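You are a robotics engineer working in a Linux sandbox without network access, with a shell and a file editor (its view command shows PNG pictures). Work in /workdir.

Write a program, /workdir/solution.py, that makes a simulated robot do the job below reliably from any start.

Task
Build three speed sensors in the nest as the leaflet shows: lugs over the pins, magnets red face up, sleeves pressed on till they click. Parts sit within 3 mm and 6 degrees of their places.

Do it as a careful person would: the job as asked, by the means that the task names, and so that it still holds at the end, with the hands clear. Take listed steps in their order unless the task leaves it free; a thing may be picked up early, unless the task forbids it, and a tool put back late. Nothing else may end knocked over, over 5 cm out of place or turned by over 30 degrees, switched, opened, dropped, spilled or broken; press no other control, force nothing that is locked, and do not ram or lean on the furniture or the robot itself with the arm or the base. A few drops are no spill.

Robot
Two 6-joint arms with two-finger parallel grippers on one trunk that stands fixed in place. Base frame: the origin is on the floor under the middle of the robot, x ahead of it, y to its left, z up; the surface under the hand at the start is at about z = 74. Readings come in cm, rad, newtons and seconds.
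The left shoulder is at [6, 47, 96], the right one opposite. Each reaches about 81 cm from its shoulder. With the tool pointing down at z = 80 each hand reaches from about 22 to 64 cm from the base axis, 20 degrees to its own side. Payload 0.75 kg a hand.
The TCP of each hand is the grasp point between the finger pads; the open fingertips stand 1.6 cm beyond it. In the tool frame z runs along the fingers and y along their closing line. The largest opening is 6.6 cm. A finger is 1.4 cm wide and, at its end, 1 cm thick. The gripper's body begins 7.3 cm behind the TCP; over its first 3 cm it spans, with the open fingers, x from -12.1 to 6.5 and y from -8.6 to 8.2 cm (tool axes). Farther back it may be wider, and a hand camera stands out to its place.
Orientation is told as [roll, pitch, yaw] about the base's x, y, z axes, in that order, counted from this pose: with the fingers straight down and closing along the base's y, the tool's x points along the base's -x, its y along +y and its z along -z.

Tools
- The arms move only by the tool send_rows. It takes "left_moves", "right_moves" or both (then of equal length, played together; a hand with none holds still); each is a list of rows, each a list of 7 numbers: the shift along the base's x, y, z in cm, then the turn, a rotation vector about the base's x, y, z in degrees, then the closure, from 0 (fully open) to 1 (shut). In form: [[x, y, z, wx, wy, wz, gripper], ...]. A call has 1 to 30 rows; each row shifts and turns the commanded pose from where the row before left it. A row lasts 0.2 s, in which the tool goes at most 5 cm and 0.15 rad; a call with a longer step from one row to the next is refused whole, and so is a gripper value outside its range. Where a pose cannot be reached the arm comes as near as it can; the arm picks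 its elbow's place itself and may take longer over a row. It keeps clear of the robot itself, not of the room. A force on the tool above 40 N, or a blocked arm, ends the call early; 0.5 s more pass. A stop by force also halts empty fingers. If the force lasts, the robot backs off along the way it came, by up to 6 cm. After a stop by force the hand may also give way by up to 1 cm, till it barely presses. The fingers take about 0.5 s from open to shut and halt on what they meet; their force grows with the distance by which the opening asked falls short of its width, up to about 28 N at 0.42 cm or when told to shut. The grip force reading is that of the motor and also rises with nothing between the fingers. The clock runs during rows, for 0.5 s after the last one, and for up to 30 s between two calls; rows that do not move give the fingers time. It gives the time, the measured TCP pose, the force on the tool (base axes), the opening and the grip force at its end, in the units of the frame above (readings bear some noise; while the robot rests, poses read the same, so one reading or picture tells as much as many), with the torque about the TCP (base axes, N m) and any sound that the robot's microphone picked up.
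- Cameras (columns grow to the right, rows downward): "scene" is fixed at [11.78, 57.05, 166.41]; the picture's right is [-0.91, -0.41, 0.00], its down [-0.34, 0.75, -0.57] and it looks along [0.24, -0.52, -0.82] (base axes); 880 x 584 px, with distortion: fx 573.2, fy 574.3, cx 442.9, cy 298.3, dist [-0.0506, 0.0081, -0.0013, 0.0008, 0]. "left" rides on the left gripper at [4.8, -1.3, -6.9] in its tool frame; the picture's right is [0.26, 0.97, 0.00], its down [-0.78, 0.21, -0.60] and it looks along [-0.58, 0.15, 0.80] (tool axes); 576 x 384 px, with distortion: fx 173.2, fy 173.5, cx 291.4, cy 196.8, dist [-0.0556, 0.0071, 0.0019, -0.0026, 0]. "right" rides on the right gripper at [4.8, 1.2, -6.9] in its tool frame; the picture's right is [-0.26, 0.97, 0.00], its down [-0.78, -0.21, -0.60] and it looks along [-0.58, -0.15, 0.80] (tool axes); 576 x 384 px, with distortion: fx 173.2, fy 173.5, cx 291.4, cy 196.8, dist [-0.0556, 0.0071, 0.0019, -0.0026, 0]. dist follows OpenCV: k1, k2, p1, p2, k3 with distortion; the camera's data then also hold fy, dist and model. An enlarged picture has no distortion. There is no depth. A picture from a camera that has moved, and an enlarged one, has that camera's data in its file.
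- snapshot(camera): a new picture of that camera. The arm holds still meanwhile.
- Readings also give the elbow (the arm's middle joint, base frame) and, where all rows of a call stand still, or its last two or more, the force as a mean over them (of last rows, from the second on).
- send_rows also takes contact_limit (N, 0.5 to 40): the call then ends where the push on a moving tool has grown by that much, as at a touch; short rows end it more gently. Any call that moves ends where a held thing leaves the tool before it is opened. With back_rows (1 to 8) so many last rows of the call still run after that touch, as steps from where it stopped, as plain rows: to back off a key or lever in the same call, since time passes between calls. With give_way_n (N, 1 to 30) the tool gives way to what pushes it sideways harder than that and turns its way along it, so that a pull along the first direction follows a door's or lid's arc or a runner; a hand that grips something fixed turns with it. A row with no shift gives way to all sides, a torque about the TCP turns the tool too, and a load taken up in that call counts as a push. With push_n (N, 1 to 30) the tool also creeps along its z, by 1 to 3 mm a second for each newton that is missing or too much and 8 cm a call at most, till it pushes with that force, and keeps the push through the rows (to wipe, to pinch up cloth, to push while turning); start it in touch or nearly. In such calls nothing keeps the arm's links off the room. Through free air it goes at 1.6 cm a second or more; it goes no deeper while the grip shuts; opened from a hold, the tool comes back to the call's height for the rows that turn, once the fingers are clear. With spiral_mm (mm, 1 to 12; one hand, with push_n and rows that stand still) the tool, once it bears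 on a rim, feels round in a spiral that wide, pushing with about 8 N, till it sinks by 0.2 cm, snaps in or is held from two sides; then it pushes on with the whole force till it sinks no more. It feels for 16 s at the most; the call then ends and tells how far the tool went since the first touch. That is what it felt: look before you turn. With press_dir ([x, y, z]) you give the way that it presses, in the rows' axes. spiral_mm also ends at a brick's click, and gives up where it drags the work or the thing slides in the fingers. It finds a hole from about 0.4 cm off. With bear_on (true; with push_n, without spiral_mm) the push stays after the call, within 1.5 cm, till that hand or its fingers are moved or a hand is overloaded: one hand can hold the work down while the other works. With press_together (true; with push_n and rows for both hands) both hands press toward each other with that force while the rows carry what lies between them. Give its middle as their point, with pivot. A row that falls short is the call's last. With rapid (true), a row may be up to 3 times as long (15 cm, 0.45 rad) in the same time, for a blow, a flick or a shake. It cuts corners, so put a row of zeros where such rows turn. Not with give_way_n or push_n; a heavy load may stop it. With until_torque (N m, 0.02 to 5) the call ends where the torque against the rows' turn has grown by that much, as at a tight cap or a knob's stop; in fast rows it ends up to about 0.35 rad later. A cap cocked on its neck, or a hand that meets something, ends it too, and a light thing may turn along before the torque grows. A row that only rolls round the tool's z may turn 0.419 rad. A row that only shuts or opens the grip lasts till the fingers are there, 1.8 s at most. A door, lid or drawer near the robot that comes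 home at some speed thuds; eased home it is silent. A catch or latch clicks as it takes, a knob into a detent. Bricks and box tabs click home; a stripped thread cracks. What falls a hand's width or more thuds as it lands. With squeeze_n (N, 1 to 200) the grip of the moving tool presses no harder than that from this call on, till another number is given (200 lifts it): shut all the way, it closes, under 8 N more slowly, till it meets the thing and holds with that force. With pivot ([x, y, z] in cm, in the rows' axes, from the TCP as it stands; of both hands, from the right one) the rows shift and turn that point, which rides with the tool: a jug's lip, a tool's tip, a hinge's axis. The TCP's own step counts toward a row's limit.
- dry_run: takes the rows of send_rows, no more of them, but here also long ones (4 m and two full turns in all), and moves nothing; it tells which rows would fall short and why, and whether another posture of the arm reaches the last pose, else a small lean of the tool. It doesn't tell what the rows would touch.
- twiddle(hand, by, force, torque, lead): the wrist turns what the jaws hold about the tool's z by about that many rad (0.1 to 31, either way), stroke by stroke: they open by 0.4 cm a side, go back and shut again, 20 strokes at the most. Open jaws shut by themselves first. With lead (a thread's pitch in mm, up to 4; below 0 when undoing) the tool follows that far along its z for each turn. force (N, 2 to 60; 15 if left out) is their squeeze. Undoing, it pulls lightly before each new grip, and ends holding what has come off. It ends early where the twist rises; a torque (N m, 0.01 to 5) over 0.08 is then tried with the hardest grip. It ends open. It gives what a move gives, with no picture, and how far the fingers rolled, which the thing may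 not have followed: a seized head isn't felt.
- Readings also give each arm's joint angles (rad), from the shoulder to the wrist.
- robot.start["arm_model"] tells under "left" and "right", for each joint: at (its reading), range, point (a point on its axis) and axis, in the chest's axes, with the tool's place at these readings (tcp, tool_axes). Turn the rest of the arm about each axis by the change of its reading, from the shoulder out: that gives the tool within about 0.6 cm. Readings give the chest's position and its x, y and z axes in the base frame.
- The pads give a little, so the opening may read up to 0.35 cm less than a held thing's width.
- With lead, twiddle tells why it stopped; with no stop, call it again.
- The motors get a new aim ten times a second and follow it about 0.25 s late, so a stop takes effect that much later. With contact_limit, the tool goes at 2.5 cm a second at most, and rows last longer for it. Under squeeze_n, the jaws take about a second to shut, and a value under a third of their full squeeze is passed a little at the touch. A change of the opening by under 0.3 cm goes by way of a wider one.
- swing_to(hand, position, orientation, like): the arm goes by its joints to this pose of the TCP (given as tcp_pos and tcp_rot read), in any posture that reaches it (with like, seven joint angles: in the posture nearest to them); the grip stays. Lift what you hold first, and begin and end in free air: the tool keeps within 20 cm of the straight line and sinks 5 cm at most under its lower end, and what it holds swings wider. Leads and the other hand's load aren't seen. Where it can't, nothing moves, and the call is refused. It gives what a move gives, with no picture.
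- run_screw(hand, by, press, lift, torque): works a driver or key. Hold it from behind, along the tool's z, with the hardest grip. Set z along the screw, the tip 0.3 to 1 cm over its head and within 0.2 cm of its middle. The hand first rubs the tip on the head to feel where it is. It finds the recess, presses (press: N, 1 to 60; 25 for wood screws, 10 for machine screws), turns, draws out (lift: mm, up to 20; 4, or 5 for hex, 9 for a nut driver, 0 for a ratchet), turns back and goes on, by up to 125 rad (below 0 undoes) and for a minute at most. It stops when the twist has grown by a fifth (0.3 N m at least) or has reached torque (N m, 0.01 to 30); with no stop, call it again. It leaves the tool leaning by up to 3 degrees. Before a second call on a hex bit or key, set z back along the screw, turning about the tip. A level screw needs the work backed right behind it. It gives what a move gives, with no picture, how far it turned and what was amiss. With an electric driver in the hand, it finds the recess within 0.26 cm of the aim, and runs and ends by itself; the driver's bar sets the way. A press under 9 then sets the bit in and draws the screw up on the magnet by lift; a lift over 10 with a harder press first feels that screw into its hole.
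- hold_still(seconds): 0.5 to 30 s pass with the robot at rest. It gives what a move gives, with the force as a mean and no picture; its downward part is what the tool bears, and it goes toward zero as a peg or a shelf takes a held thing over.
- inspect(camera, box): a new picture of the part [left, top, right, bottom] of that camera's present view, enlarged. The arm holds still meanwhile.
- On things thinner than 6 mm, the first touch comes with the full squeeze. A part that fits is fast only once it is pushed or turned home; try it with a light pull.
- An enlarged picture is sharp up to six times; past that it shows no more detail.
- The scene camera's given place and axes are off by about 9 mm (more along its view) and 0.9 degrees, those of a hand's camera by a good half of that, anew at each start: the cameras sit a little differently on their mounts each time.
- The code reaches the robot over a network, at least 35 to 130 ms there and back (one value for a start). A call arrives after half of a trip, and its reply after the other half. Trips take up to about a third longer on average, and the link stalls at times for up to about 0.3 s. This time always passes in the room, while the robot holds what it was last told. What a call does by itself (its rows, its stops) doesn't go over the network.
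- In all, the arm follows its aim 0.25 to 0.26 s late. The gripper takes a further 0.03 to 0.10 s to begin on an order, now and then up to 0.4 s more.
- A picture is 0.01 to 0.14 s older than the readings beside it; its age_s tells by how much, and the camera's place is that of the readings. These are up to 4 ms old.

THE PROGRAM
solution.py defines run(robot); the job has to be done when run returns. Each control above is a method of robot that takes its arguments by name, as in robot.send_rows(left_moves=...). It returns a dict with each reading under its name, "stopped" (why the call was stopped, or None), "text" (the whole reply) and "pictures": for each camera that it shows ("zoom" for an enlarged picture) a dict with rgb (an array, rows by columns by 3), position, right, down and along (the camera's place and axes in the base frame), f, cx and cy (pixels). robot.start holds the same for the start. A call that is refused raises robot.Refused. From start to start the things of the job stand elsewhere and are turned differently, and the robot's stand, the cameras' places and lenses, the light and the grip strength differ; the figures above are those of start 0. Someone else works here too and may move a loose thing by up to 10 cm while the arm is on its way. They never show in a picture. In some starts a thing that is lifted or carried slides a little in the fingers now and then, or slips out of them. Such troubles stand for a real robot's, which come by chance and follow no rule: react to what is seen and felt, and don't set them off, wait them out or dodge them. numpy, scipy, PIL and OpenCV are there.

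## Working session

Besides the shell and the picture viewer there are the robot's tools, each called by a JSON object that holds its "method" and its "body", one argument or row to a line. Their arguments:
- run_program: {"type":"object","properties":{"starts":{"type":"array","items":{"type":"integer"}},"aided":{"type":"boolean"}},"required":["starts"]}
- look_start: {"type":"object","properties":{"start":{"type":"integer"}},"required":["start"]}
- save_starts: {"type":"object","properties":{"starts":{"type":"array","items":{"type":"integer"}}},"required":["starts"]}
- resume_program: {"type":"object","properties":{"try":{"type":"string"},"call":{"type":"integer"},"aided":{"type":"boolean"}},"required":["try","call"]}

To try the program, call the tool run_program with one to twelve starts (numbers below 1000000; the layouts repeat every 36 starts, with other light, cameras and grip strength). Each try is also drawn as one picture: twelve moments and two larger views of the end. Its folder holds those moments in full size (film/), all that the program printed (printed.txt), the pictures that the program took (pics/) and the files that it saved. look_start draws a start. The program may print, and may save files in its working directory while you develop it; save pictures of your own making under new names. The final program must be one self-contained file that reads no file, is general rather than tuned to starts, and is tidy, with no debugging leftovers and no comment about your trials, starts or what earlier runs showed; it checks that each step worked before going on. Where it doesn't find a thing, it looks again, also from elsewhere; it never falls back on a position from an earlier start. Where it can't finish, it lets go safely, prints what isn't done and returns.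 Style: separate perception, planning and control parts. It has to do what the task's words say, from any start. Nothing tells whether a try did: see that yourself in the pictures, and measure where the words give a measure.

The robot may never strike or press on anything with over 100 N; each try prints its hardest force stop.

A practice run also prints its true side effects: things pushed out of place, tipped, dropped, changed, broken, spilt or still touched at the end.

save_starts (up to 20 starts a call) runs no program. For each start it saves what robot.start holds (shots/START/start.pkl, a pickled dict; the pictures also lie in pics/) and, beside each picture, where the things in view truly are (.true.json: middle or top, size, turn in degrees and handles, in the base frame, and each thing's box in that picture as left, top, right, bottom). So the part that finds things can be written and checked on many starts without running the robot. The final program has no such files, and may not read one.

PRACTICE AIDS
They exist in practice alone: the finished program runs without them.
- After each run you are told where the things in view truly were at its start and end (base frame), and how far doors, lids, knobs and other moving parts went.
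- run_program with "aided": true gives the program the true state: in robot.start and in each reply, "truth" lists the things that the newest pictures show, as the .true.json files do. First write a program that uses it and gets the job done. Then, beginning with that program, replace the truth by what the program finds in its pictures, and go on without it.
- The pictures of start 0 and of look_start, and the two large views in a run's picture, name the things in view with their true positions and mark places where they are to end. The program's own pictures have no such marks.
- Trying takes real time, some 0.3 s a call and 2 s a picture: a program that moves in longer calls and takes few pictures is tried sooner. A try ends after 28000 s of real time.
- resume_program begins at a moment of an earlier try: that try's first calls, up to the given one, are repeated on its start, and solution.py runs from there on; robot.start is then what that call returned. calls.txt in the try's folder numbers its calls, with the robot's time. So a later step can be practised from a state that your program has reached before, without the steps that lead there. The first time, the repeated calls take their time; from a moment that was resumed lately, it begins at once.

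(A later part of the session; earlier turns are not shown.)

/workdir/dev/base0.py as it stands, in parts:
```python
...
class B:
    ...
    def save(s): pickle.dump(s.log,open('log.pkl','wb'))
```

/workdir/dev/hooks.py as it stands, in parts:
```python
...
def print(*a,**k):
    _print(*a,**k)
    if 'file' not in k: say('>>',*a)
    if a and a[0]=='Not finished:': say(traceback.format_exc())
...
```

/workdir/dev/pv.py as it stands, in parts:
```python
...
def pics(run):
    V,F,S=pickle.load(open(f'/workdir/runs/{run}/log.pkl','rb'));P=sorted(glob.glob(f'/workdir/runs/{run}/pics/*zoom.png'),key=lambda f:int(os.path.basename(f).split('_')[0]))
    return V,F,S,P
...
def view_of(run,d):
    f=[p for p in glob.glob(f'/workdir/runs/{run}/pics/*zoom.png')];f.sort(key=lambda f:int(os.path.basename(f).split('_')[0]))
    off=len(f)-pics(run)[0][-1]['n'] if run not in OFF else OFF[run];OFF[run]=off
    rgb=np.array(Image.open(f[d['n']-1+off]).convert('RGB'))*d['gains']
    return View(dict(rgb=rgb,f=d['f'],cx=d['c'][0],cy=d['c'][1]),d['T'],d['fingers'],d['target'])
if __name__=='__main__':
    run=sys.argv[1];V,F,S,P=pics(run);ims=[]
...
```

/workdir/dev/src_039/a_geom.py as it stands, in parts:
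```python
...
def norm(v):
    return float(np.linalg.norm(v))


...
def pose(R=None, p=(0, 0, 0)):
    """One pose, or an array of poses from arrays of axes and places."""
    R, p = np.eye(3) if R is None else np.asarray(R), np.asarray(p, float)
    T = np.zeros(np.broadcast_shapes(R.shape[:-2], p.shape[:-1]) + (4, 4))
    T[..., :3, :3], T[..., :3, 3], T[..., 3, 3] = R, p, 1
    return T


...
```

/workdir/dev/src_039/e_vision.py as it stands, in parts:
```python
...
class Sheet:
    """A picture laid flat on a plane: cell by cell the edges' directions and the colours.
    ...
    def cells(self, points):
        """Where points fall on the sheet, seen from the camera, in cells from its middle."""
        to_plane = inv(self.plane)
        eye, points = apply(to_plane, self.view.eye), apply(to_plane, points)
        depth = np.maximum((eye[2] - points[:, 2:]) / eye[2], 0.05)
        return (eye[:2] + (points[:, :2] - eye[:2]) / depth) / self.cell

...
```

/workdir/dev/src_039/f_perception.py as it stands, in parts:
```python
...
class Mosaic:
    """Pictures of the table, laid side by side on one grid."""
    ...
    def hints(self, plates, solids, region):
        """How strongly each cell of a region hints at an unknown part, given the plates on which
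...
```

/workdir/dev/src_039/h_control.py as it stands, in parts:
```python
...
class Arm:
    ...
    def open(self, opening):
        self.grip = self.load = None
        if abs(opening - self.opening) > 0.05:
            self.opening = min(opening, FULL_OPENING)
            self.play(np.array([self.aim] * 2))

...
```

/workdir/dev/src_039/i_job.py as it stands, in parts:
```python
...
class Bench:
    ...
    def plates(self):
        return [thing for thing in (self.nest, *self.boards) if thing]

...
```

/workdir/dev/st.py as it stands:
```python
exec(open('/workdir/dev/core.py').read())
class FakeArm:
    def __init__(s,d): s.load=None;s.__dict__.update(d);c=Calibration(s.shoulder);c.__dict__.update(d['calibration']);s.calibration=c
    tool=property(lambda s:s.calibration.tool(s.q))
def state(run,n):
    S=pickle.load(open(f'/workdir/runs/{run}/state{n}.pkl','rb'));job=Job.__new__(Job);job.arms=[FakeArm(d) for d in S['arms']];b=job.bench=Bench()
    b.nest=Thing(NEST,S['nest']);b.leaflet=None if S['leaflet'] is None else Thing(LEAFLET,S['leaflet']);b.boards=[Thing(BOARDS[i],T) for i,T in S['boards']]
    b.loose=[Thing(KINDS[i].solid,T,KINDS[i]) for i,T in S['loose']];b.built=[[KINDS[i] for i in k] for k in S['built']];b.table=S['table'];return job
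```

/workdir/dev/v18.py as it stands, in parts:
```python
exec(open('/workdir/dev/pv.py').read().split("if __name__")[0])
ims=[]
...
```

{"method": "run_program", "body": {
  "starts": [77,92,120,89,153,95]
}}

```text
start 77: the program ran to its end; ended at 1411 s after 863 calls; force stops 0; side effects: none; picture: runs/039_start77/film.png
truly, at the start (base frame, cm): sensor head middle [53.5, 15.0, 77.2], turned 35.0 degrees; seal ring middle [27.4, -31.7, 74.4], turned 115.0 degrees; ring magnet middle [38.8, 46.9, 74.4], turned -74.0 degrees; copper coil middle [50.4, -11.5, 74.8], turned 18.0 degrees; sensor head middle [53.6, -2.5, 77.2], turned 93.0 degrees; seal ring middle [57.3, 3.1, 74.4], turned 5.0 degrees; ring magnet middle [37.6, 20.2, 75.2], turned 96.0 degrees; copper coil middle [31.4, 8.1, 74.8], turned -52.0 degrees; sensor head middle [30.3, 42.9, 77.2], turned 5.0 degrees; seal ring middle [65.3, -15.9, 74.4], turned 26.0 degrees; ring magnet middle [63.6, 38.6, 74.4], turned -129.0 degrees; copper coil middle [57.9, -24.7, 74.8], turned -140.0 degrees; sensor sleeve middle [46.1, -40.5, 75.8], turned -108.0 degrees; sensor sleeve middle [27.3, -25.0, 75.8], turned -23.0 degrees; sensor sleeve middle [31.3, -7.2, 75.8], turned 34.0 degrees; head kit board middle [37.6, 28.6, 75.2], turned -90.0 degrees
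truly, at the end (base frame, cm): sensor head middle [40.5, 2.0, 78.1], turned -90.0 degrees; seal ring middle [41.3, -5.5, 77.7], turned 129.0 degrees; ring magnet middle [41.3, 9.5, 79.1], turned -112.0 degrees; sensor head middle [40.5, -5.5, 78.1], turned -90.0 degrees; seal ring middle [41.3, 9.4, 77.7], turned -85.0 degrees; ring magnet middle [41.3, -5.4, 79.1], turned 19.0 degrees; copper coil middle [41.3, 9.4, 80.3], turned -37.0 degrees; sensor head middle [40.4, 9.5, 78.2], turned -90.0 degrees; seal ring middle [41.3, 2.0, 77.7], turned 27.0 degrees; ring magnet middle [41.3, 2.0, 79.1], turned -158.0 degrees; sensor sleeve middle [41.3, 2.0, 79.9], turned -16.0 degrees; sensor sleeve middle [41.3, -5.5, 79.9], turned -22.0 degrees; sensor sleeve middle [41.3, 9.5, 79.9], turned 50.0 degrees; head kit board middle [37.6, 28.6, 75.2], turned -90.0 degrees; coil kit board middle [39.5, -25.5, 74.6], turned -90.0 degrees
Setback: the fingers do not get to the ring
Setback: a coil is not where it was seen
Sensor 1 is built.
Sensor 2 is built.
Sensor 3 is built.

start 92: the program ran to its end; ended at 1756 s after 945 calls; force stops 0; side effects: none; picture: runs/039_start92/film.png
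truly, at the start (base frame, cm): sensor head middle [64.4, 34.9, 77.2], turned 88.0 degrees; seal ring middle [48.5, -15.6, 74.9], turned -91.0 degrees; ring magnet middle [64.9, 12.3, 74.4], turned -177.0 degrees; copper coil middle [64.0, -28.5, 74.8], turned 93.0 degrees; sensor head middle [44.6, 18.7, 75.2], turned -125.0 degrees; seal ring middle [40.7, -10.4, 74.4], turned -29.0 degrees; ring magnet middle [39.2, 10.5, 74.4], turned 64.0 degrees; copper coil middle [45.2, -39.4, 74.8], turned -36.0 degrees; sensor head middle [37.6, 30.8, 77.2], turned -164.0 degrees; seal ring middle [35.8, -17.2, 74.4], turned 49.0 degrees; ring magnet middle [40.7, 6.7, 74.4], turned 14.0 degrees; copper coil middle [52.6, -14.9, 74.8], turned -179.0 degrees; sensor sleeve middle [42.2, -16.9, 76.6], turned -108.0 degrees; sensor sleeve middle [65.5, 5.6, 75.8], turned -142.0 degrees; sensor sleeve middle [59.3, 1.3, 75.8], turned 53.0 degrees; coil kit board middle [49.5, -25.5, 74.6], turned -90.0 degrees
truly, at the end (base frame, cm): sensor head middle [50.5, 9.5, 78.1], turned -90.0 degrees; seal ring middle [51.3, 2.0, 77.7], turned -150.0 degrees; sensor head middle [50.5, -5.5, 78.2], turned -90.0 degrees; seal ring middle [51.3, 9.5, 77.7], turned -43.0 degrees; ring magnet middle [51.3, 9.4, 79.1], turned 69.0 degrees; copper coil middle [51.3, 9.5, 80.3], turned 76.0 degrees; sensor head middle [50.4, 2.0, 78.1], turned -90.0 degrees; seal ring middle [51.3, -5.5, 77.7], turned 110.0 degrees; ring magnet middle [51.3, -5.5, 79.1], turned 23.0 degrees; sensor sleeve middle [51.3, -5.5, 79.9], turned -138.0 degrees; sensor sleeve middle [51.3, 2.0, 79.9], turned -125.0 degrees; sensor sleeve middle [51.3, 9.5, 79.9], turned 25.0 degrees; head kit board middle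 [49.5, 29.5, 75.2], turned -90.0 degrees; coil kit board middle [49.5, -25.5, 74.6], turned -90.0 degrees
Sensor 1 is built.
Sensor 2 is built.
Sensor 3 is built.

start 120: the program ran to its end; ended at 1275 s after 843 calls; force stops 0; side effects: none; picture: runs/039_start120/film.png
truly, at the start (base frame, cm): sensor head middle [41.6, 39.7, 77.2], turned 176.0 degrees; seal ring middle [32.6, -33.4, 74.4], turned -123.0 degrees; ring magnet middle [34.4, 5.7, 74.4], turned 119.0 degrees; copper coil middle [46.7, -36.7, 75.6], turned 119.0 degrees; sensor head middle [57.4, 2.5, 77.2], turned 56.0 degrees; seal ring middle [36.8, -45.7, 74.4], turned 74.0 degrees; ring magnet middle [33.6, -5.7, 74.4], turned 114.0 degrees; copper coil middle [53.6, -45.1, 74.8], turned -132.0 degrees; sensor head middle [34.1, 31.5, 77.2], turned -163.0 degrees; seal ring middle [55.4, -11.1, 74.4], turned -18.0 degrees; ring magnet middle [60.3, 35.1, 74.4], turned -72.0 degrees; copper coil middle [31.9, -23.9, 74.8], turned -64.0 degrees; sensor sleeve middle [66.2, -33.0, 75.8], turned 126.0 degrees; sensor sleeve middle [35.4, -15.3, 75.8], turned -147.0 degrees; sensor sleeve middle [57.4, -22.2, 75.8], turned 91.0 degrees; coil kit board middle [44.5, -30.5, 74.6], turned -90.0 degrees
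truly, at the end (base frame, cm): sensor head middle [45.5, -2.9, 78.1], turned -90.0 degrees; seal ring middle [46.3, -10.5, 77.7], turned -108.0 degrees; ring magnet middle [46.3, -2.9, 79.1], turned 107.0 degrees; copper coil middle [46.3, 4.5, 80.3], turned -110.0 degrees; sensor head middle [45.4, -10.5, 78.2], turned -90.0 degrees; seal ring middle [46.2, 4.5, 77.7], turned -15.0 degrees; ring magnet middle [46.2, -10.6, 79.1], turned 112.0 degrees; copper coil middle [46.3, -2.9, 80.3], turned -86.0 degrees; sensor head middle [45.4, 4.5, 78.2], turned -90.0 degrees; seal ring middle [46.3, -2.9, 77.7], turned -60.0 degrees; ring magnet middle [46.2, 4.5, 79.1], turned -102.0 degrees; copper coil middle [46.2, -10.5, 80.3], turned -65.0 degrees; sensor sleeve middle [46.3, 4.5, 79.9], turned -166.0 degrees; sensor sleeve middle [46.3, -10.5, 79.9], turned -147.0 degrees; sensor sleeve middle [46.3, -2.9, 79.9], turned 107.0 degrees; coil kit board middle [44.5, -30.5, 74.6], turned -90.0 degrees
Setback: the place for setting down the head is not free
Sensor 1 is built.
Sensor 2 is built.
Sensor 3 is built.

start 89: the program ran to its end; ended at 1274 s after 841 calls; force stops 0; side effects: none; picture: runs/039_start89/film.png
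truly, at the start (base frame, cm): sensor head middle [59.7, 12.4, 77.2], turned 175.0 degrees; seal ring middle [50.2, -16.4, 75.2], turned 58.0 degrees; ring magnet middle [65.3, 24.3, 74.4], turned -100.0 degrees; copper coil middle [30.9, -8.4, 74.8], turned 52.0 degrees; sensor head middle [34.5, 25.3, 77.2], turned -108.0 degrees; seal ring middle [40.0, -33.2, 74.4], turned -178.0 degrees; ring magnet middle [31.3, 32.4, 74.4], turned 47.0 degrees; copper coil middle [59.1, -7.7, 74.8], turned 106.0 degrees; sensor head middle [62.5, 31.6, 77.2], turned 30.0 degrees; seal ring middle [33.0, -17.7, 74.4], turned -148.0 degrees; ring magnet middle [35.5, 44.9, 74.4], turned -67.0 degrees; copper coil middle [47.8, -32.9, 74.8], turned 95.0 degrees; sensor sleeve middle [38.9, -7.4, 75.8], turned -70.0 degrees; sensor sleeve middle [43.7, -26.4, 76.6], turned -162.0 degrees; sensor sleeve middle [36.1, 2.8, 75.8], turned -118.0 degrees; head kit board middle [44.5, 34.5, 75.2], turned -90.0 degrees
truly, at the end (base frame, cm): sensor head middle [45.4, 14.5, 78.2], turned -90.0 degrees; seal ring middle [46.3, -0.5, 77.7], turned 90.0 degrees; ring magnet middle [46.3, -0.5, 79.1], turned -101.0 degrees; copper coil middle [46.3, 14.4, 80.3], turned 66.0 degrees; sensor head middle [45.5, 7.0, 78.1], turned -90.0 degrees; seal ring middle [46.4, 7.0, 77.7], turned 62.0 degrees; ring magnet middle [46.3, 7.0, 79.1], turned -60.0 degrees; sensor head middle [45.4, -0.5, 78.1], turned -90.0 degrees; seal ring middle [46.3, 14.5, 77.7], turned 140.0 degrees; ring magnet middle [46.3, 14.4, 79.1], turned -98.0 degrees; sensor sleeve middle [46.3, 7.0, 79.9], turned -56.0 degrees; sensor sleeve middle [46.3, -0.5, 79.9], turned 163.0 degrees; sensor sleeve middle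 [46.3, 14.5, 79.9], turned -103.0 degrees; head kit board middle [44.5, 34.5, 75.2], turned -90.0 degrees; coil kit board middle [46.2, -20.4, 74.6], turned -88.0 degrees
Setback: a sleeve is not where it was seen
Sensor 1 is built.
Sensor 2 is built.
Sensor 3 is built.

start 153: the program ran to its end; ended at 2997 s after 1403 calls; force stops 0; side effects: none; picture: runs/039_start153/film.png
truly, at the start (base frame, cm): sensor head middle [51.8, 12.9, 77.2], turned 87.0 degrees; seal ring middle [38.6, -48.4, 74.4], turned 148.0 degrees; ring magnet middle [46.9, 41.2, 74.4], turned 12.0 degrees; copper coil middle [36.7, -31.4, 75.6], turned -177.0 degrees; sensor head middle [36.2, 40.1, 77.2], turned 82.0 degrees; seal ring middle [31.5, -20.9, 74.4], turned -92.0 degrees; ring magnet middle [32.9, 11.0, 74.4], turned 23.0 degrees; copper coil middle [44.4, -47.0, 74.8], turned 165.0 degrees; sensor head middle [46.1, 14.5, 74.9], turned -119.0 degrees; seal ring middle [34.0, -14.3, 74.4], turned 7.0 degrees; ring magnet middle [50.7, 20.5, 75.2], turned 45.0 degrees; copper coil middle [56.8, -32.1, 74.8], turned -129.0 degrees; sensor sleeve middle [59.2, -2.6, 75.8], turned -15.0 degrees; sensor sleeve middle [68.0, -21.8, 75.8], turned -65.0 degrees; sensor sleeve middle [55.2, -16.5, 75.8], turned 80.0 degrees; coil kit board middle [44.5, -30.5, 74.6], turned -90.0 degrees
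truly, at the end (base frame, cm): sensor head middle [45.5, 4.5, 78.2], turned -90.0 degrees; seal ring middle [46.3, -10.5, 77.7], turned -167.0 degrees; copper coil middle [46.3, -10.5, 80.3], turned -157.0 degrees; sensor head middle [45.5, -2.9, 78.1], turned -90.0 degrees; seal ring middle [46.4, 4.5, 77.7], turned 28.0 degrees; ring magnet middle [46.3, -10.5, 79.1], turned 9.0 degrees; copper coil middle [46.3, 4.5, 80.3], turned -45.0 degrees; sensor head middle [45.5, -10.5, 78.2], turned -92.0 degrees; seal ring middle [46.3, -3.0, 77.7], turned -37.0 degrees; ring magnet middle [46.3, 4.5, 79.1], turned 20.0 degrees; sensor sleeve middle [46.3, 4.5, 79.9], turned 15.0 degrees; sensor sleeve middle [46.3, -2.9, 79.9], turned -17.0 degrees; sensor sleeve middle [46.3, -10.5, 79.9], turned 91.0 degrees; coil kit board middle [44.5, -30.5, 74.6], turned -90.0 degrees; head kit board middle [51.9, 26.2, 75.2], turned -91.0 degrees
Setback: a coil is not where it was seen
Sensor 1 is built.
Sensor 2 is built.
Sensor 3 is built.

start 95: the program ran to its end; ended at 1363 s after 834 calls; force stops 0; side effects: none; picture: runs/039_start95/film.png
truly, at the start (base frame, cm): sensor head middle [32.9, 11.5, 77.2], turned 111.0 degrees; seal ring middle [44.2, -29.7, 75.1], turned -155.0 degrees; ring magnet middle [36.5, 5.5, 74.4], turned -140.0 degrees; copper coil middle [50.1, -37.1, 74.8], turned -129.0 degrees; sensor head middle [57.7, 22.2, 77.2], turned 162.0 degrees; seal ring middle [31.7, -27.9, 74.4], turned -179.0 degrees; ring magnet middle [56.8, 7.5, 74.4], turned -14.0 degrees; copper coil middle [59.1, 3.3, 74.8], turned -21.0 degrees; sensor head middle [55.7, 34.8, 77.2], turned -124.0 degrees; seal ring middle [38.5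, -11.9, 75.2], turned -73.0 degrees; ring magnet middle [36.6, 37.2, 75.2], turned 123.0 degrees; copper coil middle [36.3, 1.2, 74.8], turned -17.0 degrees; sensor sleeve middle [33.1, -16.0, 75.8], turned 165.0 degrees; sensor sleeve middle [57.4, -23.5, 75.8], turned 18.0 degrees; sensor sleeve middle [55.3, -7.0, 75.8], turned 42.0 degrees; coil kit board middle [44.5, -20.5, 74.6], turned -90.0 degrees
truly, at the end (base frame, cm): sensor head middle [45.4, -0.5, 78.2], turned -90.0 degrees; seal ring middle [46.2, 6.9, 77.7], turned -16.0 degrees; ring magnet middle [46.2, 7.0, 79.1], turned -127.0 degrees; copper coil middle [46.3, -0.5, 80.3], turned -54.0 degrees; sensor head middle [45.4, 7.0, 78.1], turned -90.0 degrees; seal ring middle [46.2, -0.5, 77.7], turned -73.0 degrees; ring magnet middle [46.2, -0.5, 79.1], turned -26.0 degrees; copper coil middle [46.2, 7.0, 80.3], turned 95.0 degrees; sensor head middle [45.4, 14.5, 78.1], turned -90.0 degrees; seal ring middle [46.2, 14.4, 77.7], turned -88.0 degrees; ring magnet middle [46.2, 14.4, 79.1], turned 65.0 degrees; copper coil middle [46.2, 14.4, 80.3], turned 0.0 degrees; sensor sleeve middle [46.3, 14.5, 79.9], turned 151.0 degrees; sensor sleeve middle [46.3, -0.5, 79.9], turned 33.0 degrees; sensor sleeve middle [46.3, 7.0, 79.9], turned 15.0 degrees; head kit board middle [40.3, 35.4, 75.2], turned -85.0 degrees
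Sensor 1 is built.
Sensor 2 is built.
Sensor 3 is built.
```

```bash
cd /workdir; grep -h "intruder" runs/039*/log.txt | cut -c1-100; grep -n -B8 -A8 "not free" runs/039_start120/log.txt | cut -c1-150; grep -n "STATE\|>>" runs/039_start153/log.txt | cut -c1-100
```

```text
[258 521s]   intruder [33.6  2.  74. ] pic 92 worth 0.16
[260 531s]   intruder None pic 93 worth 0.0
[410 1166s]   intruder None pic 159 worth 0.0
[441 1224s]   intruder None pic 164 worth 0.0
[261 562s]   intruder None pic 94 worth 0.0
[246 764s]   intruder None pic 110 worth 0.0
[367 958s]   intruder None pic 128 worth 0.07
[748 1496s]   intruder None pic 187 worth 0.0
57-[243 500s]   #28 confirm head e0.87 c0.97 n207 moved [0.05 0.04 0.02] [-0.17 -0.16  0.03]
58-[243 500s]   grasp left cost 5.9 d 1.88 lean 30 az -49 q [-0.68  1.01  0.93 -0.13  0.69  0.25]
59-[247 505s]   #29 confirm head e0.87 c0.97 n416 moved [ 0.   -0.   -0.02] [-0.18 -0.13  0.  ]
60-[253 512s]   lined: left -0.03 rt [-0.2  1. ] turn [ 0.2  0.2 -0.1] Fz 4.1 [-0.  -0.7] [-0.1  0.8] [-0.8 -0.2] [0.8 0.7] [ 0.3 -1.7]
61-[254 513s]   closed 1.73 22.3
62-[256 516s]   #30 held head e0.82 c0.95 n158 moved [0.06 0.05 0.03] [-0.77  1.13  0.35]
63-[256 516s]   stop ('[35.    0.82 75.5 ] tilt 0.0 yaw 90', False)
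64-[258 521s]   intruder [33.6  2.  74. ] pic 92 worth 0.16
65:[258 521s] >> Setback: the place for setting down the head is not free
66-[258 521s]   stop ('[32.59 -9.29 75.5 ] tilt 0.0 yaw 120', False)
67-[260 531s]   intruder None pic 93 worth 0.0
68-[261 531s]   #31 held head e0.83 c0.94 n158 moved [-0.    0.02 -0.01] [ 0.07 -0.1   0.02]
69-[266 538s]   lined: left -0.15 rt [-0.8  1. ] turn [ 0.4  0.3 -0.1] Fz 2.5 [-1.8  0.5] [-1.  -0.5] [ 0.6 -0.4] [0.1 0.4]
70-[268 540s]   lowered: left 0.47 rt [0.1 1. ] turn [0.1 0.2 0.1] Fz 7.0 z77.25 z77.12
71-[270 543s] STATE head
72-[275 550s]   #32 identify sleeve e0.17 c1.00 n358 [33.12  4.4  75.32] tilt 164.1 yaw -2
73-[275 550s] STATE head
62:[312 990s] STATE head
78:[352 1059s] STATE head
95:[391 1121s] STATE head
111:[423 1184s] STATE head
125:[454 1241s] STATE head
141:[493 1300s] STATE ring
158:[530 1351s] STATE ring
176:[571 1404s] STATE ring
197:[611 1464s] STATE magnet
215:[649 1518s] STATE magnet
232:[689 1576s] STATE magnet
249:[730 1636s] STATE coil
348:[1149 2655s] STATE coil
355:[1155 2665s] >> Setback: a coil is not where it was seen
356:[1156 2667s] STATE coil
374:[1201 2730s] STATE coil
391:[1241 2792s] STATE sleeve
412:[1283 2844s] STATE sleeve
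445:[1354 2933s] STATE sleeve
474:[1403 2997s] >> Sensor 1 is built.
475:[1403 2997s] >> Sensor 2 is built.
476:[1403 2997s] >> Sensor 3 is built.
```

```bash
cd /workdir && export OMP_NUM_THREADS=1; ./lg 039_start153 0 312 | cut -c1-120 | head -62; echo ...; ./lg 039_start153 730 1156 | cut -c1-120 | head -108; python3 dev/pv.py 039_start120 258 260
```

```text
3 mount [0.25 0.27 0.47 0.46 -0.5 -0.82]
4 mount [0.62 0.29 -0.98 -0.47 0.13 -0.23]
64 nest [47.08 -3.09 76.5] tilt 0.0 yaw -0 [array([-3., -4., -3., 3., -38., -11.]), array([-17., -2., -3., 32., -18., -7
101 leaflet [66.17 9.33 74.] tilt 0.0 yaw -1
105 boards ['[45.17 -30.62 74.] tilt 0.0 yaw -0', '[52.79 26.12 74.] tilt 0.0 yaw -1']
109 #0 identify coil e0.74 c1.00 n411 [57.37 -32.35 74.86] tilt 0.2 yaw 0
113 #1 identify coil e0.76 c1.00 n401 [44.91 -47.16 74.9] tilt 0.3 yaw -0
117 #2 identify ring e0.90 c1.00 n382 [39.11 -48.59 74.48] tilt 0.1 yaw 0
121 #3 identify ring e0.92 c1.00 n381 [32.18 -20.88 74.44] tilt 0.1 yaw -0
125 #4 identify ring e0.91 c1.00 n381 [34.71 -14.34 74.47] tilt 0.2 yaw 0
130 #5 identify magnet e0.81 c0.94 n354 [33.75 10.93 74.51] tilt 0.2 yaw 0
134 #6 identify head e0.78 c0.61 n497 [46.88 14.28 75.] tilt 106.8 yaw -166
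137 #7 identify head e0.83 c0.66 n714 [46.95 14.29 74.99] tilt 107.0 yaw -167
141 #8 identify head e0.86 c0.94 n455 [52.65 12.77 77.28] tilt 0.2 yaw 176
145 #9 identify magnet e0.82 c0.97 n352 [51.52 20.41 75.32] tilt 0.3 yaw 0
149 #10 identify magnet e0.85 c0.90 n353 [47.79 41.15 74.48] tilt 0.1 yaw 0
153 #11 identify head e0.86 c0.90 n437 [37.1 40.07 77.26] tilt 0.1 yaw 172
158 #12 identify sleeve e0.82 c1.00 n389 [55.98 -16.71 75.81] tilt 0.2 yaw 0
162 #13 identify sleeve e0.82 c1.00 n382 [68.79 -22.06 75.85] tilt 0.2 yaw 0
167 #14 identify sleeve e0.28 c1.00 n414 [37.69 37.05 75.64] tilt 86.1 yaw -78
169 #15 identify sleeve e0.30 c1.00 n421 [36.36 40.25 75.45] tilt 7.0 yaw -0
174 #16 identify sleeve e0.81 c1.00 n383 [60.02 -2.73 75.83] tilt 0.2 yaw -0
178 #17 identify sleeve e0.35 c1.00 n387 [55.6 -17. 75.36] tilt 27.4 yaw -134
180 #18 identify sleeve e0.86 c1.00 n569 [55.98 -16.71 75.78] tilt 0.1 yaw 0
184 #19 identify sleeve e0.42 c1.00 n390 [78.14 -43.42 76.22] tilt 55.3 yaw 15
186 #20 identify sleeve e0.46 c1.00 n536 [78.3 -43.61 76.19] tilt 47.5 yaw 0
190 #21 identify sleeve e0.51 c1.00 n401 [77.73 -39. 75.73] tilt 89.7 yaw -89
192 #22 identify sleeve e0.49 c1.00 n576 [78.45 -42.09 75.94] tilt 49.0 yaw 0
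196 #23 identify sleeve e0.47 c1.00 n399 [78.94 -44.77 75.52] tilt 51.4 yaw 0
198 #24 identify sleeve e0.48 c1.00 n537 [78.43 -43.4 75.96] tilt 51.3 yaw 0
203 #25 identify head e0.85 c0.94 n345 [37.1 40.08 77.24] tilt 0.2 yaw 172
207 #26 identify sleeve e0.16 c1.00 n369 [38.72 2.62 74.08] tilt 59.6 yaw 0
211 #27 identify magnet e0.59 c0.41 n317 [41.01 -3.74 74.9] tilt 76.1 yaw -8
214 #28 identify sleeve e0.27 c1.00 n495 [42.49 -1.17 75.2] tilt 88.9 yaw 15
218 #29 identify ring e0.90 c1.00 n290 [34.73 -14.36 74.45] tilt 0.1 yaw 0
222 #30 identify magnet e0.44 c0.79 n304 [42.63 -13.98 74.84] tilt 80.1 yaw 90
224 #31 identify sleeve e0.32 c1.00 n464 [42.42 -13.03 75.36] tilt 90.1 yaw 176
228 #32 identify sleeve e0.28 c1.00 n395 [68.32 -22.84 75.53] tilt 41.1 yaw -121
230 #33 identify sleeve e0.86 c1.00 n559 [68.79 -22.05 75.82] tilt 0.2 yaw 0
235 #34 identify sleeve e0.28 c1.00 n280 [50.45 6.95 75.28] tilt 90.5 yaw 90
237 #35 identify sleeve e0.31 c1.00 n467 [49.26 9.84 75.56] tilt 86.1 yaw -0
242 #36 identify sleeve e0.38 c1.00 n270 [42.63 -3.53 75.72] tilt 93.4 yaw 175
244 #37 identify sleeve e0.35 c1.00 n326 [40.45 -3.28 78.78] tilt 50.6 yaw -0
248 identify nothing [63.6 -45.6 75.]
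252 #38 identify sleeve e0.24 c1.00 n389 [36.65 -31.76 75.53] tilt 29.5 yaw -150
257 #39 identify sleeve e0.14 c1.00 n377 [51.13 29.55 76.93] tilt 60.7 yaw 0
261 #40 identify sleeve e0.25 c1.00 n355 [63.57 27.53 76.16] tilt 59.4 yaw -16
265 #41 identify magnet e0.80 c0.98 n347 [51.56 20.43 75.3] tilt 0.4 yaw 0
269 identify nothing [34.4 22.4 75.]
273 #42 identify sleeve e0.35 c1.00 n295 [45.07 18.06 76.62] tilt 57.7 yaw -15
275 #43 identify sleeve e0.35 c1.00 n489 [47.39 15.93 75.3] tilt 89.5 yaw -0
279 #44 identify sleeve e0.38 c1.00 n389 [44.04 9.97 75.16] tilt 95.7 yaw -90
281 #45 identify sleeve e0.41 c1.00 n303 [46.86 12.86 74.91] tilt 82.2 yaw 136
287 #46 identify sleeve e0.25 c1.00 n353 [62.06 -7.03 76.5] tilt 56.2 yaw 0
290 #47 identify sleeve e0.28 c1.00 n552 [62.3 -6.35 76.03] tilt 57.2 yaw 0
295 #48 identify sleeve e0.80 c1.00 n282 [55.94 -16.71 75.83] tilt 0.1 yaw 15
299 #49 identify sleeve e0.45 c1.00 n416 [55.93 -32.66 75.] tilt 84.0 yaw 11
301 #50 identify coil e0.75 c1.00 n615 [57.38 -32.35 74.87] tilt 0.1 yaw 0
306 #51 identify sleeve e0.18 c1.00 n346 [51.03 24.09 77.12] tilt 62.3 yaw 0
310 #52 identify sleeve e0.37 c1.00 n281 [35.83 40.29 75.44] tilt 18.9 yaw 0
312 #53 identify head e0.87 c0.92 n473 [37.1 40.07 77.22] tilt 0.1 yaw 172
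312 MOVE head [37.1 40.07 77.26] tilt 0.0 yaw 172 to 1 stops 1
...
730 #126 fit_station head e0.85 c0.60 n175 moved [-0.03 0.03 -0.02] [-0.03 -0.08 0.15]
730 #127 top magnet e0.75 c0.97 n143 moved [-0.01 -0.01 -0.01] [0.14 0.04 0.]
730 gauge 1 -0.01
767 leaflet [65.9 10.08 74.] tilt 0.0 yaw -1
772 boards ['[45.18 -30.61 74.] tilt 0.0 yaw -0', '[52.77 26.07 74.] tilt 0.0 yaw -1']
777 #128 identify sleeve e0.87 c1.00 n338 [55.96 -16.73 75.82] tilt 0.2 yaw 105
781 #129 identify sleeve e0.34 c1.00 n390 [39.51 -3.62 74.88] tilt 98.2 yaw -0
784 #130 identify sleeve e0.39 c1.00 n532 [42.47 -3.43 75.1] tilt 83.9 yaw -0
789 #131 identify sleeve e0.49 c1.00 n402 [78.82 -43.11 75.57] tilt 48.1 yaw 14
791 #132 identify sleeve e0.48 c1.00 n564 [78.39 -42.63 76.04] tilt 48.0 yaw 0
795 #133 identify sleeve e0.49 c1.00 n385 [78.7 -43.95 75.7] tilt 52.3 yaw 0
797 #134 identify sleeve e0.47 c1.00 n546 [78.62 -43.43 75.89] tilt 52.6 yaw 0
801 #135 identify sleeve e0.33 c1.00 n358 [33.92 -24.8 74.9] tilt 66.3 yaw 0
803 #136 identify sleeve e0.27 c1.00 n516 [36.68 -23.37 75.94] tilt 32.7 yaw -119
808 #137 identify sleeve e0.28 c1.00 n354 [41.69 7.16 75.82] tilt 30.4 yaw -150
810 #138 identify sleeve e0.29 c1.00 n463 [42.92 6.96 75.94] tilt 54.2 yaw -0
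814 #139 identify sleeve e0.29 c1.00 n385 [39.58 6.52 75.53] tilt 91.4 yaw -0
816 #140 identify sleeve e0.25 c1.00 n557 [42.08 6.66 75.03] tilt 89.0 yaw 90
821 #141 identify sleeve e0.17 c1.00 n344 [39.01 -10.38 75.27] tilt 90.3 yaw 14
825 #142 identify sleeve e0.30 c1.00 n373 [44.22 -16.62 75.9] tilt 27.1 yaw -60
827 #143 identify sleeve e0.39 c1.00 n453 [46.32 -15.91 75.56] tilt 25.2 yaw -0
831 #144 identify sleeve e0.28 c1.00 n371 [66.05 -11.03 76.03] tilt 27.3 yaw -150
833 #145 identify sleeve e0.32 c1.00 n604 [66.57 -10.09 75.85] tilt 56.4 yaw 0
837 #146 identify sleeve e0.31 c1.00 n385 [68.26 -22.67 75.73] tilt 50.0 yaw -107
839 #147 identify sleeve e0.85 c1.00 n545 [68.8 -22.05 75.82] tilt 0.2 yaw 0
843 #148 identify sleeve e0.25 c1.00 n369 [48.43 -17.78 76.35] tilt 54.4 yaw -90
845 #149 identify sleeve e0.27 c1.00 n480 [46.87 -15.92 75.38] tilt 31.2 yaw 30
850 #150 identify sleeve e0.27 c1.00 n273 [59.88 -3.52 75.72] tilt 17.5 yaw 104
853 #151 identify sleeve e0.84 c1.00 n422 [60. -2.75 75.82] tilt 0.1 yaw 0
858 #152 identify sleeve e0.23 c1.00 n309 [56.55 -16.95 75.55] tilt 63.0 yaw -104
862 #153 identify sleeve e0.10 c1.00 n271 [43.74 -48.82 73.32] tilt 29.3 yaw 73
866 identify nothing [59.6 -49.6 75.]
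870 #154 identify sleeve e0.31 c1.00 n378 [56.05 -36.16 74.88] tilt 86.0 yaw -0
872 #155 identify sleeve e0.23 c1.00 n611 [55.97 -36.45 75.44] tilt 92.9 yaw 180
876 #156 identify sleeve e0.37 c1.00 n339 [54.83 -16.91 76.03] tilt 34.1 yaw -165
878 #157 identify sleeve e0.80 c1.00 n416 [55.97 -16.74 75.83] tilt 0.1 yaw 0
883 #158 identify sleeve e0.50 c1.00 n143 [42.53 6.91 73.75] tilt 47.3 yaw -142
885 #159 identify sleeve e0.30 c1.00 n293 [41.91 6.69 75.01] tilt 90.9 yaw -90
889 #160 identify sleeve e0.41 c1.00 n380 [52.34 23.43 76.17] tilt 82.2 yaw 172
891 #161 identify sleeve e0.26 c1.00 n557 [52.26 23.51 75.68] tilt 82.5 yaw 179
895 #162 identify sleeve e0.29 c1.00 n377 [51.89 31.61 76.07] tilt 65.8 yaw 0
897 #163 identify sleeve e0.19 c1.00 n565 [51.61 30.69 76.65] tilt 65.8 yaw 0
935 leaflet [65.94 9.4 74.] tilt 0.0 yaw -1
945 boards ['[45.15 -30.6 74.] tilt 0.0 yaw -0', '[52.7 26.11 74.] tilt 0.0 yaw -1']
949 #164 identify sleeve e0.25 c1.00 n288 [41.68 7.4 76.32] tilt 31.2 yaw 165
953 #165 identify sleeve e0.33 c1.00 n321 [45.44 -9.96 77.7] tilt 31.2 yaw 60
956 #166 identify sleeve e0.57 c1.00 n316 [47.37 -10.85 78.73] tilt 22.8 yaw -60
960 #167 identify sleeve e0.32 c1.00 n384 [56.16 -17.66 75.95] tilt 32.0 yaw -75
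963 #168 identify sleeve e0.81 c1.00 n478 [55.97 -16.73 75.79] tilt 0.1 yaw 0
967 #169 identify sleeve e0.27 c1.00 n349 [38. -10.8 77.02] tilt 68.4 yaw 0
969 #170 identify sleeve e0.16 c1.00 n546 [38.85 -9.67 75.56] tilt 57.8 yaw 0
973 #171 identify sleeve e0.13 c1.00 n365 [39.07 -2.97 74.48] tilt 53.8 yaw -30
977 #172 identify sleeve e0.51 c1.00 n424 [78.68 -43.11 75.72] tilt 50.9 yaw 14
979 #173 identify sleeve e0.49 c1.00 n583 [78.31 -42.72 76.07] tilt 51.1 yaw 0
983 #174 identify sleeve e0.49 c1.00 n401 [77.9 -38.97 75.62] tilt 89.7 yaw -89
985 #175 identify sleeve e0.47 c1.00 n611 [78.42 -41.48 76.03] tilt 51.5 yaw 0
989 #176 identify sleeve e0.44 c1.00 n370 [78.78 -44.77 75.69] tilt 52.3 yaw -15
991 #177 identify sleeve e0.54 c1.00 n529 [78.36 -43.43 76.09] tilt 52.2 yaw 0
995 #178 identify sleeve e0.40 c1.00 n310 [56.64 -16.85 75.79] tilt 24.2 yaw 150
997 #179 identify sleeve e0.87 c1.00 n445 [55.96 -16.76 75.79] tilt 0.2 yaw 0
1001 #180 identify sleeve e0.34 c1.00 n368 [43.98 -15.6 75.04] tilt 174.8 yaw -0
1003 #181 identify sleeve e0.41 c1.00 n541 [45.99 -16.2 75.28] tilt 87.2 yaw -90
1007 #182 identify sleeve e0.31 c1.00 n396 [68.26 -22.85 75.64] tilt 39.6 yaw -137
1009 #183 identify sleeve e0.85 c1.00 n561 [68.78 -22.05 75.83] tilt 0.2 yaw 0
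1014 #184 identify sleeve e0.25 c1.00 n395 [67.29 30.33 75.95] tilt 22.6 yaw 180
1017 #185 identify sleeve e0.34 c1.00 n424 [67.77 28.28 76.33] tilt 52.0 yaw -15
1022 #186 identify sleeve e0.33 c1.00 n383 [59.26 -3.36 75.67] tilt 47.5 yaw -135
1025 #187 identify sleeve e0.80 c1.00 n568 [60.02 -2.76 75.84] tilt 0.2 yaw 0
1029 #188 identify sleeve e0.28 c1.00 n345 [32.09 15.04 75.54] tilt 70.0 yaw -180
1031 #189 identify sleeve e0.15 c1.00 n338 [30.07 17.3 76.1] tilt 17.0 yaw 150
1035 #190 identify sleeve e0.16 c1.00 n368 [51.52 13.27 77.6] tilt 58.5 yaw 90
1040 #191 identify coil e0.79 c1.00 n388 [44.91 -47.17 74.9] tilt 0.3 yaw -0
1044 #192 identify coil e0.79 c1.00 n407 [57.38 -32.35 74.89] tilt 0.2 yaw -0
1049 #193 identify sleeve e0.20 c1.00 n376 [50.61 20.5 76.99] tilt 56.6 yaw -15
1086 leaflet [65.93 9.19 74.] tilt 0.0 yaw -1
1091 boards ['[45.11 -30.65 74.] tilt 0.0 yaw -0', '[52.75 26.12 74.] tilt 0.0 yaw -1']
1096 #194 identify sleeve e0.30 c1.00 n381 [56.05 -17.8 75.81] tilt 34.6 yaw -59
1098 #195 identify sleeve e0.84 c1.00 n540 [55.97 -16.76 75.83] tilt 0.2 yaw 0
1102 #196 identify sleeve e0.52 c1.00 n391 [78.9 -44.2 75.53] tilt 48.9 yaw 0
1104 #197 identify sleeve e0.47 c1.00 n576 [78.67 -43.23 75.85] tilt 51.7 yaw 0
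1108 #198 identify coil e0.77 c1.00 n404 [37.3 -31.45 75.67] tilt 0.3 yaw 0
1108 MOVE coil [37.3 -31.45 75.67] tilt 0.0 yaw 0 to 0 stops 2
1108 grasp right cost 0.0 d 1.64 lean -0 az 30 q [0.46 0.41 2.1 0. 0.64 -0.06]
1110 #199 confirm coil e0.77 c1.00 n213 moved [0.01 0.01 -0.03] [0.39 -0.08 0.03]
1110 grasp right cost 0.0 d 1.64 lean 0 az 30 q [0.46 0.41 2.1 -0. 0.64 -0.06]
1114 #201 confirm coil e0.71 c1.00 n425 moved [0. -0.01 0.01] [0.01 0. 0.]
1120 lined: left -0.06 rt [1. -1.] turn [-0.1 -0.3 -0.] Fz 2.8 [0.1 1.5] [0.2 -0.] [-0.7 0.1] [-1.9 -0.] [1.2 -0.6]
1121 closed 1.52 22.1
1123 #202 held coil e0.75 c0.47 n144 moved [-0.04 -0.11 0.02] [-0.03 -0.08 -0.]
1123 stop ('[47.04 -10.59 79.61] tilt 0.0 yaw 15', True)
1125 #203 fit_station head e0.85 c0.79 n179 moved [0.05 -0.02 0.] [0.02 -0.01 -0.31]
1126 #204 held coil e0.77 c0.72 n143 moved [-0.02 -0.01 0.04] [0.12 -0.08 -0.]
1133 lined: left -0.09 rt [-1.1 -0.3] turn [-0.1 -0.3 0.4] Fz 2.7 [-1.4 -0.4] [-0.2 -0.3] [-1.4 -0.3] [1.9 -0.3] [1.2 -0
1134 lowered: left 2.18 rt [-0.5 -0.3] turn [0.1 -0.5 0.4] Fz 3.5 [-1.1 -0.3]
1135 bear 3 [47.13 -10.7 81.87] [-1.0, -1.7, 3.0]
1137 #205 held coil e0.75 c0.74 n142 moved [-0. -0. 0.] [-0.01 0.05 -0.]
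1143 lowered: left 0.16 rt [-0.7 0.2] turn [-0.2 -0.3 0.3] Fz 5.1 z81.27 z81.18 z80.80 z80.53 z80.00 z79.81
1149 #206 fit_station head e0.85 c0.60 n163 moved [-0.03 -0.05 -0.01] [0.05 -0.09 -0.54]
1149 #207 top coil e0.80 c1.00 n185 moved [0.03 0.03 -0.] [-0.04 -0.16 0.]
1149 gauge 0 -0.0
1149 MOVE coil [57.38 -32.35 74.89] tilt 0.0 yaw -0 to 1 stops 2
1149 grasp right cost 0.3 d 1.64 lean 15 az 15 q [0.28 0.74 1.49 -0.01 0.65 0.02]
1151 #208 confirm coil e0.75 c1.00 n206 moved [-0. -0.02 -0.01] [-0.11 0.03 -0.01]
1151 grasp right cost 0.3 d 1.64 lean 15 az 15 q [0.28 0.74 1.5 -0.01 0.65 0.02]
1155 #210 confirm coil e0.39 c0.44 n395 moved [0. -0. 0.01] [-0.15 -0.01 -0.02]
1155 >> Setback: a coil is not where it was seen
```

View /tmp/m.png

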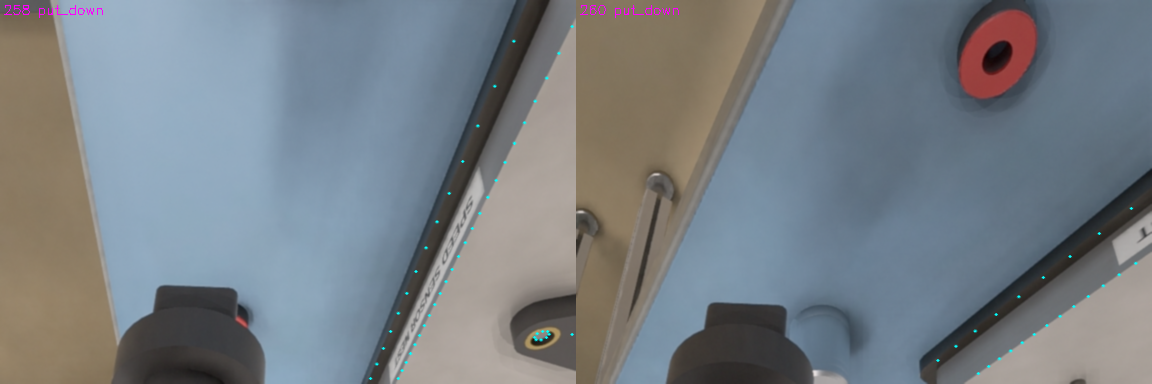

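```bash
cd /workdir && export OMP_NUM_THREADS=1; python3 dev/pv.py 039_start153 250 252 1106 1108; cat dev/st.py; ls dev
```

```text
exec(open('/workdir/dev/core.py').read())
class FakeArm:
    def __init__(s,d): s.load=None;s.__dict__.update(d);c=Calibration(s.shoulder);c.__dict__.update(d['calibration']);s.calibration=c
    tool=property(lambda s:s.calibration.tool(s.q))
def state(run,n):
    S=pickle.load(open(f'/workdir/runs/{run}/state{n}.pkl','rb'));job=Job.__new__(Job);job.arms=[FakeArm(d) for d in S['arms']];b=job.bench=Bench()
    b.nest=Thing(NEST,S['nest']);b.leaflet=None if S['leaflet'] is None else Thing(LEAFLET,S['leaflet']);b.boards=[Thing(BOARDS[i],T) for i,T in S['boards']]
    b.loose=[Thing(KINDS[i].solid,T,KINDS[i]) for i,T in S['loose']];b.built=[[KINDS[i] for i in k] for k in S['built']];b.table=S['table'];return job
a1.py
a2.py
a3.py
a4.py
a5.py
base0.py
c1.py
cal2.pkl
cal3_12.pkl
cal3_16.pkl
cal3_5.pkl
calib.pkl
core.py
d1.py
d2.py
dims.pkl
e_data.py
ed.py
exp_base.py
f0.py
f1.py
final_a.py
finger.pkl
h1.py
h2.py
h3.py
h4.py
h5.py
h6.py
hooks.py
ins.py
j1.py
j10.py
j11.py
j12.py
j13.py
j14.py
j15.py
j2.py
j3.py
j4.py
j5.py
j6.py
j7.py
j8.py
j9.py
k1.py
k10.py
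k11.py
k12.py
k13.py
k2.py
k3.py
k4.py
k5.py
k6.py
k7.py
k8.py
k9.py
kin.py
lay.py
lint.py
mock.py
n1.py
n2.py
n3.py
n4.py
n5.py
n6.py
nestD.pkl
p1.py
p2.py
p3.py
plot.py
pv.py
q1.py
q2.py
q3.py
q4.py
q5.py
r1.py
s1.py
s2.py
solution_018.py
src_018
src_034
src_039
st.py
t1.py
t2.py
u1.py
u2.py
u3.py
u4.py
u5.py
u6.py
u7.py
util.py
v1.py
v10.py
v11.py
v12.py
v13.py
v14.py
v15.py
v16.py
v17.py
v18.py
v19.py
v2.py
v3.py
v4.py
v5.py
v6.py
v7.py
v8.py
v8b.py
v9.py
vis0.py
x1.py
x2.py
x3.py
x4.py
x4a.py
x5.py
x5a.py
x6.py
x6a.py
x7.py
x7a.py
```

View /tmp/m.png

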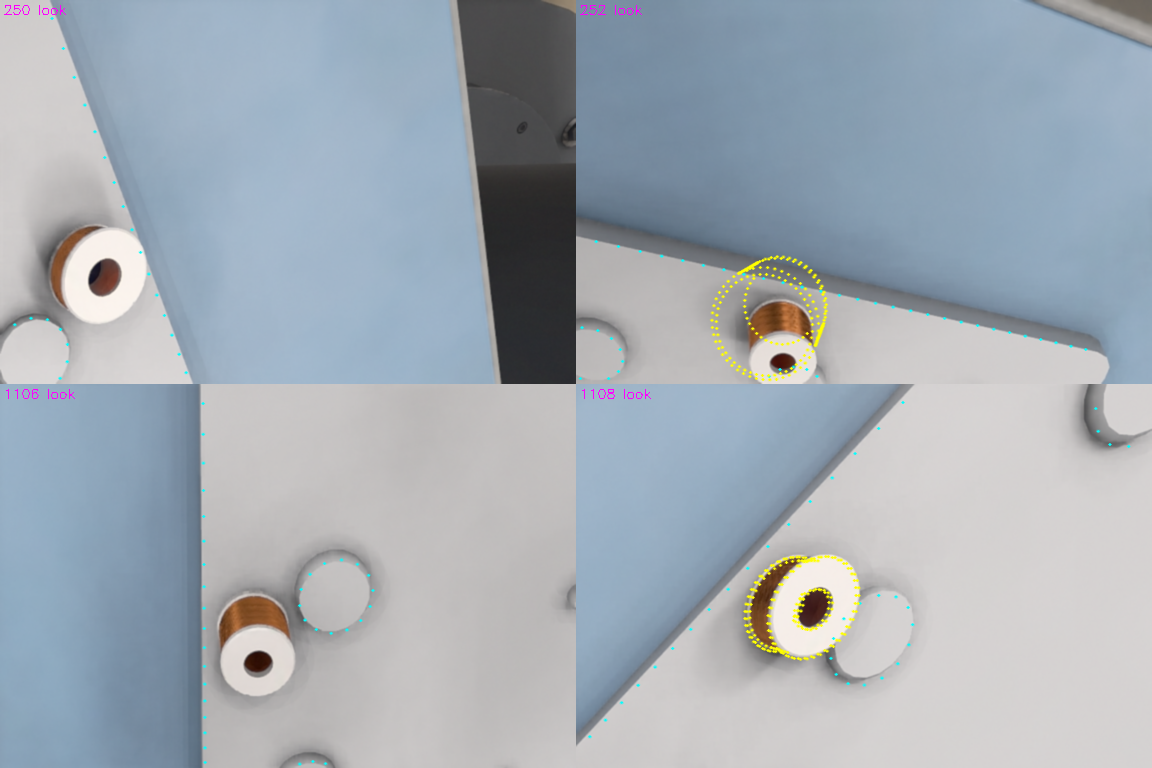

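```bash
cd /workdir && export OMP_NUM_THREADS=1; cat > /tmp/c2.py <<'E'
exec(open('/workdir/dev/pv.py').read().split("if __name__")[0])
run='039_start153';V,F,S,P=pics(run);b=state(run,730).bench;ims=[]
p=np.array([37.3,-31.45,74])
for lo,hi in((64,106),(730,773),(897,946),(1049,1092)):
    vs=[view_of(run,d) for d in V if lo<d['call']<hi and d['by']=='look'];m=Mosaic(vs)
    h=m.hints(b.plates(),[],np.ones(m.SHAPE,bool));c=m.cells(p);w=(slice(c[0]-8,c[0]+9),slice(c[1]-8,c[1]+9));print(len(vs),h[w].max().round(2),np.unravel_index(h[w].argmax(),(17,17)),h[c].round(2))
    row=[]
    for v in sorted(vs,key=lambda v:norm(v.target-p))[:4]:
        s=Sheet(v,pose(None,p+[0,0,1.6]),(4,4),0.1);row.append(cv2.resize(np.clip(s.rgb*s.valid[...,None],0,255).astype(np.uint8),(230,230)))
    row.append(cv2.resize(np.clip(h[c[0]-10:c[0]+11,c[1]-10:c[1]+11]*400,0,255).astype(np.uint8),(230,230),interpolation=0)[...,None].repeat(3,2))
    ims.append(np.hstack(row))
Image.fromarray(np.vstack(ims)).save('/tmp/m.png')
E
python3 /tmp/c2.py
```

```text
20 0.12 (np.int64(12), np.int64(6)) 0.01
20 0.14 (np.int64(11), np.int64(6)) 0.06
22 0.17 (np.int64(12), np.int64(6)) 0.06
20 0.4 (np.int64(10), np.int64(11)) 0.4
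```

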